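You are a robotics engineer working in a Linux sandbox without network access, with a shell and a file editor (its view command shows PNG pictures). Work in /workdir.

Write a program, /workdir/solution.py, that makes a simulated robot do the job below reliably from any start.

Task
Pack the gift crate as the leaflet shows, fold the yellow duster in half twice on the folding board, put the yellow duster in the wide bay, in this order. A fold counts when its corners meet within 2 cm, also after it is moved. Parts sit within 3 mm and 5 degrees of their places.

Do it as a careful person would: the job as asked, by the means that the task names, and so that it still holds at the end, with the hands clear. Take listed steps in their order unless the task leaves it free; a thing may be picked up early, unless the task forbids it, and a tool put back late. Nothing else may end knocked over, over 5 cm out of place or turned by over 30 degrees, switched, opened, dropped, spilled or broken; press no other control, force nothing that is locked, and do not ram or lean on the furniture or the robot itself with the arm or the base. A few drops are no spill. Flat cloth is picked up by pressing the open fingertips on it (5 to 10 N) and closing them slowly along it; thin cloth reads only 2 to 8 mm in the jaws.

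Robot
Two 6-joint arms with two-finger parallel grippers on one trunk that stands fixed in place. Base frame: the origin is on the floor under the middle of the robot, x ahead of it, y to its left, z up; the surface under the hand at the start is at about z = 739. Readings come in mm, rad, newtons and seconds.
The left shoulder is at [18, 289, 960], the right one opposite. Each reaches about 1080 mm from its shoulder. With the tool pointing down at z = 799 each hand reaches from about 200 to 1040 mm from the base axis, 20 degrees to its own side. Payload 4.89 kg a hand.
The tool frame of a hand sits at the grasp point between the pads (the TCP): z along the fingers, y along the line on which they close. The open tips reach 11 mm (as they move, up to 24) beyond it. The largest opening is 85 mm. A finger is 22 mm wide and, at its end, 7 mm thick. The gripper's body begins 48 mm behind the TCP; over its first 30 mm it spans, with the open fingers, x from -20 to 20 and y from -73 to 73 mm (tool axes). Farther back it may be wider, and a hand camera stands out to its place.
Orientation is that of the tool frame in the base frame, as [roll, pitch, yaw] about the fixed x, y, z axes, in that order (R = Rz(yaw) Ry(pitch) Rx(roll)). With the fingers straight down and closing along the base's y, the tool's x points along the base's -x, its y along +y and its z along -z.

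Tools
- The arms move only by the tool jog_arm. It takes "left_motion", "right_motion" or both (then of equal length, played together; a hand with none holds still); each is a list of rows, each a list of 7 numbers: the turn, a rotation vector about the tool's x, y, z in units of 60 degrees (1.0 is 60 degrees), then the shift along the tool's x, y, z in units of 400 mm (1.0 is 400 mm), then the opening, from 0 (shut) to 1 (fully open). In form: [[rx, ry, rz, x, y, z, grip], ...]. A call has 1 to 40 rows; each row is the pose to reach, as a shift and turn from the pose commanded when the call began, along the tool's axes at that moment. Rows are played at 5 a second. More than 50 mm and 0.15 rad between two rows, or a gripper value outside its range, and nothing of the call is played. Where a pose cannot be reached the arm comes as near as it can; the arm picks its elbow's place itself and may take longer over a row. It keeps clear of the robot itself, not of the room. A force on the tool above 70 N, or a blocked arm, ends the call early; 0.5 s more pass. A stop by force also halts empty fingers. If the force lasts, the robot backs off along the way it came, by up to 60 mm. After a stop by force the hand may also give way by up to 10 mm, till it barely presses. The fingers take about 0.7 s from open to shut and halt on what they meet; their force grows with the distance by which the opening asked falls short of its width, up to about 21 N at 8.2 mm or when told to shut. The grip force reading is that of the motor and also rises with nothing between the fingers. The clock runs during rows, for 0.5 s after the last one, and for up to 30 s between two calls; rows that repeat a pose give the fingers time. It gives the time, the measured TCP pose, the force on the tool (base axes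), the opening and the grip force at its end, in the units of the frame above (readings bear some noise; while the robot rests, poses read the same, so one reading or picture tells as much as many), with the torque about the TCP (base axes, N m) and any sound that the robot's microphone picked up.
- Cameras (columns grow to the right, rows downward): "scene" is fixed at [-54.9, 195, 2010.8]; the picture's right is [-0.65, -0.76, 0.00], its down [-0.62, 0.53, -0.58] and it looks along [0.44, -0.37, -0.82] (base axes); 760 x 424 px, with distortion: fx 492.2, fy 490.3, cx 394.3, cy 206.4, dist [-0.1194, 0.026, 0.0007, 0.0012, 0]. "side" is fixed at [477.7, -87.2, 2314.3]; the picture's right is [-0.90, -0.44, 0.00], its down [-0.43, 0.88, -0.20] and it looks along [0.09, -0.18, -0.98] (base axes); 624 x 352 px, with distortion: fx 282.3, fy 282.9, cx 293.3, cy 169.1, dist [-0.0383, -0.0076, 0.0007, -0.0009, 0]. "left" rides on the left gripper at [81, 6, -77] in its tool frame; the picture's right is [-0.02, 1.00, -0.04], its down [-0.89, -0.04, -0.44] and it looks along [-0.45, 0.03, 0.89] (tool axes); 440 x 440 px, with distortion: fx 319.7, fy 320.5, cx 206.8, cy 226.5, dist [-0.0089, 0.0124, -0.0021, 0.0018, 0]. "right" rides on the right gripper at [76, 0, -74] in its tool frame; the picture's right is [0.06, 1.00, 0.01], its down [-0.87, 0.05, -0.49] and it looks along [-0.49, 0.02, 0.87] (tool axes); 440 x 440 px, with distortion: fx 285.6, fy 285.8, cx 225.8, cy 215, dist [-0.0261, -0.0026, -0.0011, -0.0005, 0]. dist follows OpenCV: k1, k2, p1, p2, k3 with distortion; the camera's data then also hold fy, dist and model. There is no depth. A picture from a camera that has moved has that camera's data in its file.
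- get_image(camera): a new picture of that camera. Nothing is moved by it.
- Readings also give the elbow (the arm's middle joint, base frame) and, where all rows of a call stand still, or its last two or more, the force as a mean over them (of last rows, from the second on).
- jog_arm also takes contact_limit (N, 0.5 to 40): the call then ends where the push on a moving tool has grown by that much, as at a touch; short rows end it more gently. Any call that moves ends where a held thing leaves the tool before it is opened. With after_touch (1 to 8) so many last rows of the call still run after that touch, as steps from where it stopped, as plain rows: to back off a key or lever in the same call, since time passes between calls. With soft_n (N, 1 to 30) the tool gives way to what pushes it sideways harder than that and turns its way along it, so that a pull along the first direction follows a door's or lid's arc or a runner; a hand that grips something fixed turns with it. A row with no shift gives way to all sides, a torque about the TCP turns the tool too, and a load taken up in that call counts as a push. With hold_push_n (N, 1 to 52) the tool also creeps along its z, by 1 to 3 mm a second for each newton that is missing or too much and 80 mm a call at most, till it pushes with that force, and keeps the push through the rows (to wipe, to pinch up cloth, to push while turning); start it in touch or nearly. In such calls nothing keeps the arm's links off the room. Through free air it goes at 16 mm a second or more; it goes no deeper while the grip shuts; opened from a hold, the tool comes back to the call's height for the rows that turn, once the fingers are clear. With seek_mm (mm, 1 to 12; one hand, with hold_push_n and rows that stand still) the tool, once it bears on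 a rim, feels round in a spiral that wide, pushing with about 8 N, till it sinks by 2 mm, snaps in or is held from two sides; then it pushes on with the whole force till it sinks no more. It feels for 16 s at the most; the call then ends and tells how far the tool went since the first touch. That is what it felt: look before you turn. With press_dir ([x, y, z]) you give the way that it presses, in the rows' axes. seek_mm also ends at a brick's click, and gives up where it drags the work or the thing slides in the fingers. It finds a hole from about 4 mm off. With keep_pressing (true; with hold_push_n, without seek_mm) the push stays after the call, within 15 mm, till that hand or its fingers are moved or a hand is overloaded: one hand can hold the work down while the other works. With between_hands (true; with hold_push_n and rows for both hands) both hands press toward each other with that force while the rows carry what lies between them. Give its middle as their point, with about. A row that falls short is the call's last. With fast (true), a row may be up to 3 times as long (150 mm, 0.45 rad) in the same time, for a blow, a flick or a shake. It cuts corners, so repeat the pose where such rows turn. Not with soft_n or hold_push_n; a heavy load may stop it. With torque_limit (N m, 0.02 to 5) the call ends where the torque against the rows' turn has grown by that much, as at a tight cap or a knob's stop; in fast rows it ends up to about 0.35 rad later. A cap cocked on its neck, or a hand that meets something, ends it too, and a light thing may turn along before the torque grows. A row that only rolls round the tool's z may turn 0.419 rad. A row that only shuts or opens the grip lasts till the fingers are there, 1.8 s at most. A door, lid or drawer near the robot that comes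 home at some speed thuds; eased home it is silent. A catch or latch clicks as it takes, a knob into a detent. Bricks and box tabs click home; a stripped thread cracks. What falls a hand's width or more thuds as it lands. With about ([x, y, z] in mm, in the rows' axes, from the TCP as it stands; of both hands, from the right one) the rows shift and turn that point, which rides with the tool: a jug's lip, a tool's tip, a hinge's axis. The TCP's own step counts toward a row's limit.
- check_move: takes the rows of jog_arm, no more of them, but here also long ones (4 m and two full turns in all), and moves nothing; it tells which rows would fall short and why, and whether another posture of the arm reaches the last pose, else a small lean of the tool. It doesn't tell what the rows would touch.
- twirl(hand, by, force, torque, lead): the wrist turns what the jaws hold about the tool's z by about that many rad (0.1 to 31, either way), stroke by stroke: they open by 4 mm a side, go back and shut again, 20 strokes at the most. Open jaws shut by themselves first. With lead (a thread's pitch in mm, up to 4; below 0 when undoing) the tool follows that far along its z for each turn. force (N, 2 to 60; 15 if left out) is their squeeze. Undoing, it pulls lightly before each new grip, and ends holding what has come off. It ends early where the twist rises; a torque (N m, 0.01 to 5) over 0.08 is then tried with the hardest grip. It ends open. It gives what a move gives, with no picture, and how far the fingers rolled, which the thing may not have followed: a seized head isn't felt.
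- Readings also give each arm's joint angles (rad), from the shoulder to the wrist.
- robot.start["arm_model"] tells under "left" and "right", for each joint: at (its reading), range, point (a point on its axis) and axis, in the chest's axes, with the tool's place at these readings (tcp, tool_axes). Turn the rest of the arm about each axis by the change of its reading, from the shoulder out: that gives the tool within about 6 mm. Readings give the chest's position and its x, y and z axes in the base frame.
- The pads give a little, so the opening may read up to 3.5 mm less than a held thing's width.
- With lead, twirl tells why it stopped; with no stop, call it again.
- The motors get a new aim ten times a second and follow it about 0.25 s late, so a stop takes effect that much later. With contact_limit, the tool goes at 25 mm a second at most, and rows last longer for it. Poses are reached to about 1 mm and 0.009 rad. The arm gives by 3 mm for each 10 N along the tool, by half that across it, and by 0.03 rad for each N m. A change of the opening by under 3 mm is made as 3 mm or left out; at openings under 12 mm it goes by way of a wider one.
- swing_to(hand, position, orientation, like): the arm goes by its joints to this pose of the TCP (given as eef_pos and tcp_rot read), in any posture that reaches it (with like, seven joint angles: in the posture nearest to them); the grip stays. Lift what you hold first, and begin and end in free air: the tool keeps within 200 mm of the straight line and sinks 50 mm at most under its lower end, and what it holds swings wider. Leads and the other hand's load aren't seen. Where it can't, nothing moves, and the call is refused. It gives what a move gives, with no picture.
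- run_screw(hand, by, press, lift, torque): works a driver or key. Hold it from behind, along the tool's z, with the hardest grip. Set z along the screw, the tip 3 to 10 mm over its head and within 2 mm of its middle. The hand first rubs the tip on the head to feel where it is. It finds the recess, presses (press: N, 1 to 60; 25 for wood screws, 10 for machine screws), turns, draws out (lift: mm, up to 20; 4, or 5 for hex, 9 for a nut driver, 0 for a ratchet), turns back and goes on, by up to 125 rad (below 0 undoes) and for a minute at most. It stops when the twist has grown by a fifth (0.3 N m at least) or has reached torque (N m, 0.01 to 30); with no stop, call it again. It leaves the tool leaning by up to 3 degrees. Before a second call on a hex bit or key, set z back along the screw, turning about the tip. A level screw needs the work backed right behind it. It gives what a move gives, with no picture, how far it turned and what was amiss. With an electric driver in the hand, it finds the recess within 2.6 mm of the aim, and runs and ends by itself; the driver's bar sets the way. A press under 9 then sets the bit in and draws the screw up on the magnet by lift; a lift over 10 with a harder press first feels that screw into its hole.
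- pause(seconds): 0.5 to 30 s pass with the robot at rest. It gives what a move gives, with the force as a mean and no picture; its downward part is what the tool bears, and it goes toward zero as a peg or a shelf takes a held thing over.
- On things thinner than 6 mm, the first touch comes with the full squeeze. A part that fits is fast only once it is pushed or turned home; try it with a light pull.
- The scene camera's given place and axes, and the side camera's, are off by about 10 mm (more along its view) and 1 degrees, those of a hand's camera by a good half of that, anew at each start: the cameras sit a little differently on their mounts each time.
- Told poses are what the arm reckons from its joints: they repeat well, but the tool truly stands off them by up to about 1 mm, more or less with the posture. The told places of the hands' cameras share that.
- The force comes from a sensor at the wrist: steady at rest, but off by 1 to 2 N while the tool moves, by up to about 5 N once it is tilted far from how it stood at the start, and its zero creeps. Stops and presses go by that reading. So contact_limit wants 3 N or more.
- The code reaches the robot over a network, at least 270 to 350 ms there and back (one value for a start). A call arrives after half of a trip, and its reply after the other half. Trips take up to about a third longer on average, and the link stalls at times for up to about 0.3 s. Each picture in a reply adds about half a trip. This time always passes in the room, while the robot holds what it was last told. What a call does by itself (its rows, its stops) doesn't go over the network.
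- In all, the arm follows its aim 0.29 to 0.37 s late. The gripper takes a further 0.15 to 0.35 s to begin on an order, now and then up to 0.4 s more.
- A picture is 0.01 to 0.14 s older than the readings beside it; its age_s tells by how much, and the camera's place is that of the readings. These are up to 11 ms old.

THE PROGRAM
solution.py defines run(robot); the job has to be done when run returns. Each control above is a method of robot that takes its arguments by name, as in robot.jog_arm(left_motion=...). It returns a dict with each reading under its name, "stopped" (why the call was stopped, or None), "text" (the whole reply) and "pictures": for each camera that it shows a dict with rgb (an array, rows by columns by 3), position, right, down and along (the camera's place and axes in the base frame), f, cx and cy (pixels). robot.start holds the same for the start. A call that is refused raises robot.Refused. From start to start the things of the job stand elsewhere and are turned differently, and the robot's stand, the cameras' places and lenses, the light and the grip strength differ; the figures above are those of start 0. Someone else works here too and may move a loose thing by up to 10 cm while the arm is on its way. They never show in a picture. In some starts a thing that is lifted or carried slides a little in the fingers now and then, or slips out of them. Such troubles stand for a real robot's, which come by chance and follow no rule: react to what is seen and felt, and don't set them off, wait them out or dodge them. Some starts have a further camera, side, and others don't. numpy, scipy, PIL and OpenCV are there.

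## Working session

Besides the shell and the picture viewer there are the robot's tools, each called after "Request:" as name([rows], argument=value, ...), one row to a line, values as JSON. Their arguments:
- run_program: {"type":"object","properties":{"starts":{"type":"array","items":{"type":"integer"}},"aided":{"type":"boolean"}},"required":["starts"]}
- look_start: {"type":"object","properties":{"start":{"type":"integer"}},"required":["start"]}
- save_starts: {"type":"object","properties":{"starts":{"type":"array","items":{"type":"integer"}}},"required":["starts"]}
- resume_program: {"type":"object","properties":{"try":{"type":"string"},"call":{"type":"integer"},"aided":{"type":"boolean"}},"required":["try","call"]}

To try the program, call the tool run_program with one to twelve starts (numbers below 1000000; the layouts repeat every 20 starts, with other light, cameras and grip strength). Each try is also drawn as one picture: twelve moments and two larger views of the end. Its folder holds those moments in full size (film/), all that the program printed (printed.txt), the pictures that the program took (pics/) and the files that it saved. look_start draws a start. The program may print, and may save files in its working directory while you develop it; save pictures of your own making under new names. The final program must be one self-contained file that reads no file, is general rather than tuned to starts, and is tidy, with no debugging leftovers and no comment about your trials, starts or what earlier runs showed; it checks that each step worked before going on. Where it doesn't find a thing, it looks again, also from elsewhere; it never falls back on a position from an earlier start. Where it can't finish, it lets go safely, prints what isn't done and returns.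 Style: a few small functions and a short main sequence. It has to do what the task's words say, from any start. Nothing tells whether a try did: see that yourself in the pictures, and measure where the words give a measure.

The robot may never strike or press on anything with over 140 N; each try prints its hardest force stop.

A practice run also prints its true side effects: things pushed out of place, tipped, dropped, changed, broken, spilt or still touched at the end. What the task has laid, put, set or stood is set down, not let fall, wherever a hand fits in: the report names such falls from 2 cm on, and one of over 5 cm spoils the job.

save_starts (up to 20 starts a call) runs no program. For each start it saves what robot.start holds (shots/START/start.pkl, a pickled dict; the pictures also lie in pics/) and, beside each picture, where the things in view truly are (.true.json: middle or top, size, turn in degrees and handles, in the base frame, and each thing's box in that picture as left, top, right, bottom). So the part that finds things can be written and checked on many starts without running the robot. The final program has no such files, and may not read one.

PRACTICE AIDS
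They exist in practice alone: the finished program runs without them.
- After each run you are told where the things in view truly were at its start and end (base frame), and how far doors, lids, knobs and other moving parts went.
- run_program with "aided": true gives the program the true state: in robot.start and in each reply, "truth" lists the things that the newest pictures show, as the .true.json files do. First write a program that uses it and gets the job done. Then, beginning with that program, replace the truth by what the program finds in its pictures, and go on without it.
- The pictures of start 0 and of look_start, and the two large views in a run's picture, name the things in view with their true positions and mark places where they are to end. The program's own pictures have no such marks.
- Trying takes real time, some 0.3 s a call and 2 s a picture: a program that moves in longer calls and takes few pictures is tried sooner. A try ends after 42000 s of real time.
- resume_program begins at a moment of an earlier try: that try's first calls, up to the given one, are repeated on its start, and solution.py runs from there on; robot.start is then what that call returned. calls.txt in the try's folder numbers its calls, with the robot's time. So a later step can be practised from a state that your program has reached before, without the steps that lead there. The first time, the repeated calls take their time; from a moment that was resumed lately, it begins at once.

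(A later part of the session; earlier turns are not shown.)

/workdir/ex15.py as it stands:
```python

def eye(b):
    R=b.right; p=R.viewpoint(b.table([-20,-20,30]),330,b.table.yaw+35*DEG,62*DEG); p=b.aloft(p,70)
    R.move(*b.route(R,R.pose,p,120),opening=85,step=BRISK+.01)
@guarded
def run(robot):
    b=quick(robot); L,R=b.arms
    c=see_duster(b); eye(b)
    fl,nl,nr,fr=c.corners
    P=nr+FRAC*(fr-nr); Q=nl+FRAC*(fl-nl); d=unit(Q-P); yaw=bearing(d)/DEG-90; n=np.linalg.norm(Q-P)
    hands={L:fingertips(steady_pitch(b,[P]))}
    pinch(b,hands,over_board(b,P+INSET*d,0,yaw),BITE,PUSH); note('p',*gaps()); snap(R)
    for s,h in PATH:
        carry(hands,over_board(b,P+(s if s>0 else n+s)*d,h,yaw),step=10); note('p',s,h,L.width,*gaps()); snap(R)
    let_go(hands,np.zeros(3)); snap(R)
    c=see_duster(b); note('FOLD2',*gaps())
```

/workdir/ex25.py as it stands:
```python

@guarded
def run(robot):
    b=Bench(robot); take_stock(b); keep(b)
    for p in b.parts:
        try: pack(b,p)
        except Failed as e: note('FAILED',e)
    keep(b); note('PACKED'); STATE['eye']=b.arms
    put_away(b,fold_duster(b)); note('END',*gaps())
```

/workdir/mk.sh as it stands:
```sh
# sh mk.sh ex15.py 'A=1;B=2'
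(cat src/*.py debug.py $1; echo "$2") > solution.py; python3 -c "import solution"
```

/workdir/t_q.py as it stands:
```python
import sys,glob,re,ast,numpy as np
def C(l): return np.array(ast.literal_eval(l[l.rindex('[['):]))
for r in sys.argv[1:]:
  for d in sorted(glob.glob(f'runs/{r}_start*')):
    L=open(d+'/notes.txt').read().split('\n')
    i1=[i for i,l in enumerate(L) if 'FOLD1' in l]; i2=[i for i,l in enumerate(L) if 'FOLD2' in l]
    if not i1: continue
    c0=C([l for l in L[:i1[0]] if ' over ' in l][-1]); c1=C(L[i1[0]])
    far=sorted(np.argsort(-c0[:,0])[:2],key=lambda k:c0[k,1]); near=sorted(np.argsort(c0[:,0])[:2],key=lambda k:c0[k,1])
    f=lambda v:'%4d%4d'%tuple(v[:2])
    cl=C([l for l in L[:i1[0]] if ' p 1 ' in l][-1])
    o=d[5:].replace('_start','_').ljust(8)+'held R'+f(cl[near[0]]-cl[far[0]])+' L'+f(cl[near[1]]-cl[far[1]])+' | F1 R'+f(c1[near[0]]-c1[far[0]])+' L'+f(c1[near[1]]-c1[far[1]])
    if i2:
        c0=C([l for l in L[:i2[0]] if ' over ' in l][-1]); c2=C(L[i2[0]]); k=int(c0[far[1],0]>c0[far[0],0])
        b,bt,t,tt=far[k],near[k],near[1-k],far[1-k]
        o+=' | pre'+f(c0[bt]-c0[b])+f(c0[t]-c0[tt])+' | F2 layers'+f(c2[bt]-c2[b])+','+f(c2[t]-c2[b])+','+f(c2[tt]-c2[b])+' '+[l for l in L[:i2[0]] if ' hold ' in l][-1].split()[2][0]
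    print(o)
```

Request:
run_program(starts=[162,143,148,158,150,149], aided=true)

```text
start 162: the program ran to its end; ended at 60 s after 78 calls; force stops 0; side effects: none; picture: runs/080_start162/film.png
truly, at the start (base frame, mm): long pale divider middle [713.0, 52.0, 764.0], turned -77.0 degrees; short dark divider middle [648.0, 41.0, 764.0], turned -76.0 degrees; long pale divider middle [746.0, 60.0, 764.0], turned -77.0 degrees; short dark divider middle [683.0, 36.0, 764.0], turned -77.0 degrees; name board middle [614.0, 38.0, 764.0], turned -74.0 degrees; feed bottle middle [501.0, 56.0, 783.0], turned -84.0 degrees; twine spool middle [497.0, -128.0, 771.0], turned -44.0 degrees; oil bottle middle [430.0, 38.0, 783.0], turned 61.0 degrees; seedling pot middle [576.0, -70.0, 771.0], turned -84.0 degrees; wax jar middle [527.0, -1.0, 770.0], turned 102.0 degrees; seedling pot middle [448.0, -63.0, 771.0], turned -60.0 degrees; yellow duster middle [439.0, 507.0, 761.0], its own corners [[501.0, 590.0, 759.0], [524.0, 527.0, 752.0], [342.0, 417.0, 746.0], [409.0, 580.0, 754.0]], 34% lying open; folding board top [462.0, 516.0, 745.0], turned -77.0 degrees; wide bay top [468.0, 241.0, 746.0], turned -83.0 degrees; gift crate middle [524.0, 248.0, 763.0], turned -83.0 degrees; leaflet middle [842.0, 306.0, 881.0], turned -84.0 degrees
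truly, at the end (base frame, mm): long pale divider middle [713.0, 52.0, 764.0], turned -77.0 degrees; short dark divider middle [648.0, 41.0, 764.0], turned -76.0 degrees; long pale divider middle [746.0, 60.0, 764.0], turned -77.0 degrees; short dark divider middle [683.0, 36.0, 764.0], turned -77.0 degrees; name board middle [614.0, 38.0, 764.0], turned -74.0 degrees; feed bottle middle [501.0, 56.0, 783.0], turned -84.0 degrees; twine spool middle [497.0, -128.0, 771.0], turned -44.0 degrees; oil bottle middle [430.0, 38.0, 783.0], turned 61.0 degrees; seedling pot middle [576.0, -70.0, 771.0], turned -84.0 degrees; wax jar middle [527.0, -1.0, 770.0], turned 102.0 degrees; seedling pot middle [448.0, -63.0, 771.0], turned -60.0 degrees; yellow duster middle [439.0, 507.0, 761.0], its own corners [[501.0, 590.0, 759.0], [524.0, 527.0, 752.0], [342.0, 417.0, 746.0], [409.0, 580.0, 754.0]], 34% lying open; folding board top [462.0, 516.0, 745.0], turned -77.0 degrees; wide bay top [468.0, 241.0, 746.0], turned -83.0 degrees
-10 [('left', 80), ('right', -70)]

start 143: the program ran to its end; ended at 52 s after 72 calls; force stops 0; side effects: none; picture: runs/080_start143/film.png
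truly, at the start (base frame, mm): long pale divider middle [584.0, -97.0, 767.0], turned -84.0 degrees; short dark divider middle [616.0, -94.0, 767.0], turned -84.0 degrees; long pale divider middle [712.0, -84.0, 767.0], turned -84.0 degrees; short dark divider middle [648.0, -90.0, 767.0], turned -84.0 degrees; name board middle [680.0, -87.0, 767.0], turned -84.0 degrees; feed bottle middle [511.0, -72.0, 785.0], turned -146.0 degrees; twine spool middle [452.0, -74.0, 774.0], turned -22.0 degrees; oil bottle middle [380.0, -57.0, 785.0], turned 131.0 degrees; seedling pot middle [538.0, -181.0, 773.0], turned 64.0 degrees; wax jar middle [444.0, -208.0, 773.0], turned 36.0 degrees; seedling pot middle [389.0, -124.0, 773.0], turned 104.0 degrees; yellow duster middle [515.0, 427.0, 766.0], its own corners [[591.0, 508.0, 758.0], [596.0, 433.0, 765.0], [417.0, 363.0, 749.0], [501.0, 491.0, 772.0]], 31% lying open; folding board top [493.0, 406.0, 749.0], turned -84.0 degrees; wide bay top [455.0, 139.0, 749.0], turned -94.0 degrees; gift crate middle [510.0, 136.0, 766.0], turned -94.0 degrees; leaflet middle [857.0, 157.0, 883.0], turned -76.0 degrees
truly, at the end (base frame, mm): long pale divider middle [584.0, -97.0, 767.0], turned -84.0 degrees; short dark divider middle [616.0, -94.0, 767.0], turned -84.0 degrees; long pale divider middle [712.0, -84.0, 767.0], turned -84.0 degrees; short dark divider middle [648.0, -90.0, 767.0], turned -84.0 degrees; name board middle [680.0, -87.0, 767.0], turned -84.0 degrees; feed bottle middle [511.0, -72.0, 785.0], turned -146.0 degrees; twine spool middle [452.0, -74.0, 774.0], turned -22.0 degrees; oil bottle middle [380.0, -57.0, 785.0], turned 131.0 degrees; seedling pot middle [538.0, -181.0, 773.0], turned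 64.0 degrees; wax jar middle [444.0, -208.0, 773.0], turned 36.0 degrees; seedling pot middle [389.0, -124.0, 773.0], turned 104.0 degrees; yellow duster middle [515.0, 427.0, 766.0], its own corners [[591.0, 508.0, 758.0], [596.0, 433.0, 765.0], [417.0, 363.0, 749.0], [501.0, 491.0, 772.0]], 31% lying open; folding board top [493.0, 406.0, 749.0], turned -84.0 degrees; wide bay top [455.0, 139.0, 749.0], turned -94.0 degrees
50 [('right', -70), ('left', 70)]

start 148: the program ran to its end; ended at 40 s after 37 calls; force stops 0; side effects: none; picture: runs/080_start148/film.png
truly, at the start (base frame, mm): long pale divider middle [783.0, 16.0, 769.0], turned -76.0 degrees; short dark divider middle [711.0, -3.0, 769.0], turned -76.0 degrees; long pale divider middle [820.0, 25.0, 769.0], turned -76.0 degrees; short dark divider middle [747.0, 7.0, 769.0], turned -76.0 degrees; name board middle [674.0, -12.0, 769.0], turned -76.0 degrees; feed bottle middle [479.0, 31.0, 790.0], turned -63.0 degrees; twine spool middle [576.0, -155.0, 777.0], turned -134.0 degrees; oil bottle middle [480.0, -62.0, 790.0], turned 17.0 degrees; seedling pot middle [633.0, -112.0, 777.0], turned -63.0 degrees; wax jar middle [512.0, -151.0, 776.0], turned -174.0 degrees; seedling pot middle [601.0, -30.0, 777.0], turned -157.0 degrees; yellow duster middle [514.0, 462.0, 762.0], its own corners [[547.0, 541.0, 748.0], [606.0, 484.0, 751.0], [427.0, 394.0, 748.0], [480.0, 523.0, 751.0]], 34% lying open; folding board top [520.0, 475.0, 747.0], turned -76.0 degrees; wide bay top [525.0, 195.0, 748.0], turned -82.0 degrees; gift crate middle [589.0, 205.0, 768.0], turned -82.0 degrees
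truly, at the end (base frame, mm): long pale divider middle [783.0, 16.0, 769.0], turned -76.0 degrees; short dark divider middle [711.0, -3.0, 769.0], turned -76.0 degrees; long pale divider middle [820.0, 25.0, 769.0], turned -76.0 degrees; short dark divider middle [747.0, 7.0, 769.0], turned -76.0 degrees; name board middle [674.0, -12.0, 769.0], turned -76.0 degrees; feed bottle middle [479.0, 31.0, 790.0], turned -63.0 degrees; twine spool middle [576.0, -155.0, 777.0], turned -134.0 degrees; oil bottle middle [480.0, -62.0, 790.0], turned 17.0 degrees; seedling pot middle [633.0, -112.0, 777.0], turned -63.0 degrees; wax jar middle [512.0, -151.0, 776.0], turned -174.0 degrees; seedling pot middle [601.0, -30.0, 777.0], turned -157.0 degrees; yellow duster middle [514.0, 462.0, 762.0], its own corners [[547.0, 541.0, 748.0], [606.0, 484.0, 751.0], [427.0, 394.0, 748.0], [480.0, 523.0, 751.0]], 34% lying open; folding board top [520.0, 475.0, 747.0], turned -76.0 degrees; wide bay top [525.0, 195.0, 748.0], turned -82.0 degrees
40 [('left', 90), ('right', -40)]

start 158: the program ran to its end; ended at 38 s after 37 calls; force stops 0; side effects: none; picture: runs/080_start158/film.png
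truly, at the start (base frame, mm): long pale divider middle [797.0, -71.0, 771.0], turned -78.0 degrees; short dark divider middle [722.0, -72.0, 771.0], turned -78.0 degrees; long pale divider middle [831.0, -49.0, 771.0], turned -78.0 degrees; short dark divider middle [758.0, -64.0, 771.0], turned -78.0 degrees; name board middle [685.0, -80.0, 771.0], turned -78.0 degrees; feed bottle middle [533.0, -170.0, 793.0], turned -108.0 degrees; twine spool middle [468.0, -50.0, 779.0], turned -133.0 degrees; oil bottle middle [562.0, -32.0, 793.0], turned 16.0 degrees; seedling pot middle [758.0, -198.0, 779.0], turned -172.0 degrees; wax jar middle [633.0, -210.0, 778.0], turned -98.0 degrees; seedling pot middle [607.0, -124.0, 779.0], turned 73.0 degrees; yellow duster middle [536.0, 347.0, 765.0], its own corners [[554.0, 463.0, 771.0], [609.0, 414.0, 754.0], [471.0, 249.0, 750.0], [509.0, 396.0, 769.0]], 32% lying open; folding board top [550.0, 412.0, 750.0], turned -78.0 degrees; wide bay top [556.0, 109.0, 751.0], turned -68.0 degrees; gift crate middle [615.0, 134.0, 770.0], turned -68.0 degrees; wooden pot middle [959.0, -333.0, 1213.0], turned -76.0 degrees
truly, at the end (base frame, mm): long pale divider middle [797.0, -71.0, 771.0], turned -78.0 degrees; short dark divider middle [722.0, -72.0, 771.0], turned -78.0 degrees; long pale divider middle [831.0, -49.0, 771.0], turned -78.0 degrees; short dark divider middle [758.0, -64.0, 771.0], turned -78.0 degrees; name board middle [685.0, -80.0, 771.0], turned -78.0 degrees; feed bottle middle [533.0, -170.0, 793.0], turned -108.0 degrees; twine spool middle [468.0, -50.0, 779.0], turned -133.0 degrees; oil bottle middle [562.0, -32.0, 793.0], turned 16.0 degrees; seedling pot middle [758.0, -198.0, 779.0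], turned -172.0 degrees; wax jar middle [633.0, -210.0, 778.0], turned -98.0 degrees; seedling pot middle [607.0, -124.0, 779.0], turned 73.0 degrees; yellow duster middle [536.0, 347.0, 765.0], its own corners [[554.0, 463.0, 771.0], [609.0, 414.0, 754.0], [471.0, 249.0, 750.0], [509.0, 396.0, 769.0]], 32% lying open; folding board top [550.0, 412.0, 750.0], turned -78.0 degrees; wide bay top [556.0, 109.0, 751.0], turned -68.0 degrees
70 [('right', -50), ('left', 90)]

start 150: the program ran to its end; ended at 43 s after 37 calls; force stops 0; side effects: none; picture: runs/080_start150/film.png
truly, at the start (base frame, mm): long pale divider middle [531.0, -216.0, 764.0], turned 81.0 degrees; short dark divider middle [568.0, -222.0, 764.0], turned -99.0 degrees; long pale divider middle [677.0, -239.0, 764.0], turned -99.0 degrees; short dark divider middle [604.0, -228.0, 764.0], turned -99.0 degrees; name board middle [643.0, -220.0, 764.0], turned 79.0 degrees; feed bottle middle [402.0, -130.0, 785.0], turned -2.0 degrees; twine spool middle [503.0, -116.0, 772.0], turned 140.0 degrees; oil bottle middle [508.0, -338.0, 785.0], turned -96.0 degrees; seedling pot middle [574.0, -341.0, 771.0], turned 100.0 degrees; wax jar middle [459.0, -165.0, 771.0], turned 77.0 degrees; seedling pot middle [367.0, -243.0, 771.0], turned 83.0 degrees; yellow duster middle [583.0, 302.0, 760.0], its own corners [[636.0, 367.0, 743.0], [676.0, 305.0, 747.0], [487.0, 250.0, 743.0], [546.0, 374.0, 743.0]], 30% lying open; folding board top [582.0, 292.0, 742.0], turned -99.0 degrees; wide bay top [458.0, 21.0, 743.0], turned -97.0 degrees; gift crate middle [520.0, 14.0, 763.0], turned -97.0 degrees; wooden pot middle [695.0, -551.0, 1207.0], turned -97.0 degrees
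truly, at the end (base frame, mm): long pale divider middle [531.0, -216.0, 764.0], turned 81.0 degrees; short dark divider middle [568.0, -222.0, 764.0], turned -99.0 degrees; long pale divider middle [677.0, -239.0, 764.0], turned -99.0 degrees; short dark divider middle [604.0, -228.0, 764.0], turned -99.0 degrees; name board middle [643.0, -220.0, 764.0], turned 79.0 degrees; feed bottle middle [402.0, -130.0, 785.0], turned -2.0 degrees; twine spool middle [503.0, -116.0, 772.0], turned 140.0 degrees; oil bottle middle [508.0, -338.0, 785.0], turned -96.0 degrees; seedling pot middle [574.0, -341.0, 771.0], turned 100.0 degrees; wax jar middle [459.0, -165.0, 771.0], turned 77.0 degrees; seedling pot middle [367.0, -243.0, 771.0], turned 83.0 degrees; yellow duster middle [583.0, 302.0, 760.0], its own corners [[636.0, 367.0, 743.0], [676.0, 305.0, 747.0], [487.0, 250.0, 743.0], [546.0, 374.0, 743.0]], 30% lying open; folding board top [582.0, 292.0, 742.0], turned -99.0 degrees; wide bay top [458.0, 21.0, 743.0], turned -97.0 degrees; wooden pot middle [695.0, -551.0, 1207.0], turned -97.0 degrees; wooden pot middle [673.0, -684.0, 1205.0], turned -14.0 degrees
10 [('left', 70), ('right', 10)]

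start 149: the program ran to its end; ended at 43 s after 37 calls; force stops 0; side effects: none; picture: runs/080_start149/film.png
truly, at the start (base frame, mm): long pale divider middle [815.0, 8.0, 759.0], turned -76.0 degrees; short dark divider middle [750.0, -8.0, 759.0], turned -76.0 degrees; long pale divider middle [848.0, 17.0, 759.0], turned -76.0 degrees; short dark divider middle [782.0, 0.0, 759.0], turned -76.0 degrees; name board middle [718.0, -20.0, 759.0], turned -74.0 degrees; feed bottle middle [556.0, 21.0, 779.0], turned -100.0 degrees; twine spool middle [654.0, 51.0, 766.0], turned -46.0 degrees; oil bottle middle [523.0, -22.0, 779.0], turned 119.0 degrees; seedling pot middle [662.0, -104.0, 766.0], turned 113.0 degrees; wax jar middle [618.0, -32.0, 765.0], turned 8.0 degrees; seedling pot middle [596.0, -119.0, 766.0], turned -68.0 degrees; yellow duster middle [552.0, 456.0, 755.0], its own corners [[612.0, 560.0, 754.0], [643.0, 504.0, 740.0], [478.0, 364.0, 740.0], [450.0, 503.0, 740.0]], 38% lying open; folding board top [560.0, 471.0, 740.0], turned -76.0 degrees; wide bay top [567.0, 201.0, 741.0], turned -73.0 degrees; gift crate middle [622.0, 218.0, 758.0], turned -73.0 degrees
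truly, at the end (base frame, mm): long pale divider middle [815.0, 8.0, 759.0], turned -76.0 degrees; short dark divider middle [750.0, -8.0, 759.0], turned -76.0 degrees; long pale divider middle [848.0, 17.0, 759.0], turned -76.0 degrees; short dark divider middle [782.0, 0.0, 759.0], turned -76.0 degrees; name board middle [718.0, -20.0, 759.0], turned -74.0 degrees; feed bottle middle [556.0, 21.0, 779.0], turned -100.0 degrees; twine spool middle [654.0, 51.0, 766.0], turned -46.0 degrees; oil bottle middle [523.0, -22.0, 779.0], turned 119.0 degrees; seedling pot middle [662.0, -104.0, 766.0], turned 113.0 degrees; wax jar middle [618.0, -32.0, 765.0], turned 8.0 degrees; seedling pot middle [596.0, -119.0, 766.0], turned -68.0 degrees; yellow duster middle [552.0, 456.0, 755.0], its own corners [[612.0, 560.0, 754.0], [643.0, 504.0, 740.0], [478.0, 364.0, 740.0], [450.0, 503.0, 740.0]], 38% lying open; folding board top [560.0, 471.0, 740.0], turned -76.0 degrees; wide bay top [567.0, 201.0, 741.0], turned -73.0 degrees
40 [('left', 80), ('right', -70)]
```

```bash
cd /workdir && for r in runs/080*; do echo $r; grep -v '  see' $r/notes.txt | cut -c1-200; done; for r in runs/079*; do echo $r $(grep -E 'FLAT|fold2' $r/notes.txt | cut -d' ' -f2- ); done; python3 t_q.py 079
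```

```text
runs/080_start143
8 no team [74]
8 no team [84]
8 no team [94]
8 no team [104]
8 no team [-66]
8 no team [-56]
8 no team [-46]
8 no team [-36]
8 no team [-26]
8 no team [-16]
8 no team [-6]
8 no team [4]
8 no team [14]
8 no team [24]
8 no team [34]
8 no team [44]
8 no team [54]
8 no team [64]
27 PLACES ((3.221555281110236), 50) (inf, 70) ((38.81661652045234), -70)
runs/080_start148
17 PLACES ((16.333333333333336), 40) ((23.618186977616688), 90) ((51.33333333333333), -40)
runs/080_start149
18 PLACES ((-0.44876715562753056), 40) ((20.284853644283483), 80) ((37.33333333333333), -70)
runs/080_start150
19 PLACES ((-32.333333333333336), 10) ((-8.666666666666668), 70) ((1.6666666666666667), 10)
runs/080_start158
16 PLACES ((11.753951705536895), 70) ((43.80647145170832), 90) ((26.781114533871925), -50)
runs/080_start162
20 no team [-66]
20 no team [-56]
20 no team [-46]
20 no team [-36]
20 no team [-26]
20 no team [-16]
20 no team [-6]
20 no team [4]
20 no team [14]
20 no team [24]
20 no team [34]
20 no team [44]
20 no team [54]
20 no team [64]
20 no team [74]
20 no team [84]
20 no team [94]
20 no team [-123, 69]
20 clash ('right', -99, 30, 15, 40) ('left', 93, 45, 0, 56)
20 clash ('right', -99, 30, 15, 40) ('left', 93, 55, 30, 56)
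20 clash ('right', -99, 30, 15, 40) ('left', 93, 45, 0, 48)
20 clash ('right', -99, 30, 15, 40) ('left', 93, 55, 15, 56)
20 PLACES ((51.57046817374124), -10) ((-5.333333333333332), 80) (inf, -70)
runs/079_start141 FLAT True -204.5 40 fold2 right 10
runs/079_start143 FLAT True -205.0 50 fold2 left 70 fold2 left 70 fold2 right -60
runs/079_start147 FLAT True -204.0 20 fold2 right 10
runs/079_start149 FLAT True -204.5 50 FLAT True -204.5 50 fold2 left 80
runs/079_start156 FLAT True -204.5 60 fold2 right 10
runs/079_start160 FLAT True -205.0 20 fold2 left 30
runs/079_start162 FLAT True -205.5 -20 FLAT True -205.5 -20 FLAT True -205.5 -20 FLAT True -205.5 -20 FLAT True -205.5 -20
runs/079_start164 FLAT True -204.5 50 FLAT True -204.5 50 fold2 right 10
runs/079_start165 FLAT True -204.5 10 FLAT True -204.5 10 fold2 left 90
runs/079_start166 FLAT True -204.0 30 fold2 right 20
runs/079_start168 FLAT True -204.5 40 fold2 left 90
runs/079_start170 FLAT True -204.0 10 fold2 left 70
079_141 held R  -7   2 L   0  -4 | F1 R  -1   0 L  11  -3 | pre  -3  -3   3  12 | F2 layers  -3  -3,  -1  -8,  -1 -14 r
079_143 held R  -5   1 L  -6   5 | F1 R   1   0 L  -1   2 | pre  -4   1  -2  -4 | F2 layers  -4   0,   3  -7,  -2  -1 r
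079_147 held R  -6   6 L  -8   1 | F1 R  -3   4 L  -2   1 | pre  -7  -3  -2  -4 | F2 layers  -5  -3,   0  -6,  -4  -1 r
079_149 held R -16  -7 L  -5   6 | F1 R  -9  -5 L  11   4 | pre   1  -6  -4  15 | F2 layers   2  -7,   1  -3,  -6 -17 l
079_156 held R  -5   7 L  -4 -18 | F1 R   4   3 L   5 -10 | pre  -3   5   4   1 | F2 layers  -4   4,   0  -2,   2  -1 r
079_160 held R  -2  -4 L -12  -3 | F1 R   3  -9 L  -3  -5 | pre   7   4   3  -5 | F2 layers   7   4,   2   0,   2   5 l
079_164 held R  -3  -9 L -14   1 | F1 R   2  -8 L  -3  -7 | pre   5   4   0  -4 | F2 layers   7   5,   1  -1,   3   6 r
079_165 held R -12 -12 L -12  -3 | F1 R  -1 -10 L   2  -9 | pre   6   1   5  -1 | F2 layers   7   0,   4  -3,   7   1 l
079_166 held R -11   0 L  -3  -2 | F1 R  -7  -1 L   8  -1 | pre  -1  -7  -2   7 | F2 layers  -2  -7,   8  -8,   4 -11 r
079_168 held R -14   1 L  -1  -3 | F1 R  -7   1 L  10  -4 | pre  -3  -7   1   7 | F2 layers  -4  -7,  -5 -14,  -7 -20 l
079_170 held R  -7   2 L  -5  -4 | F1 R  -1   0 L   2   1 | pre  -3  -1  -1   2 | F2 layers  -3  -1,   3 -11,   2 -11 l
```

```bash
cd /workdir && sh mk.sh ex25.py ''
```

```text
(no output)
```

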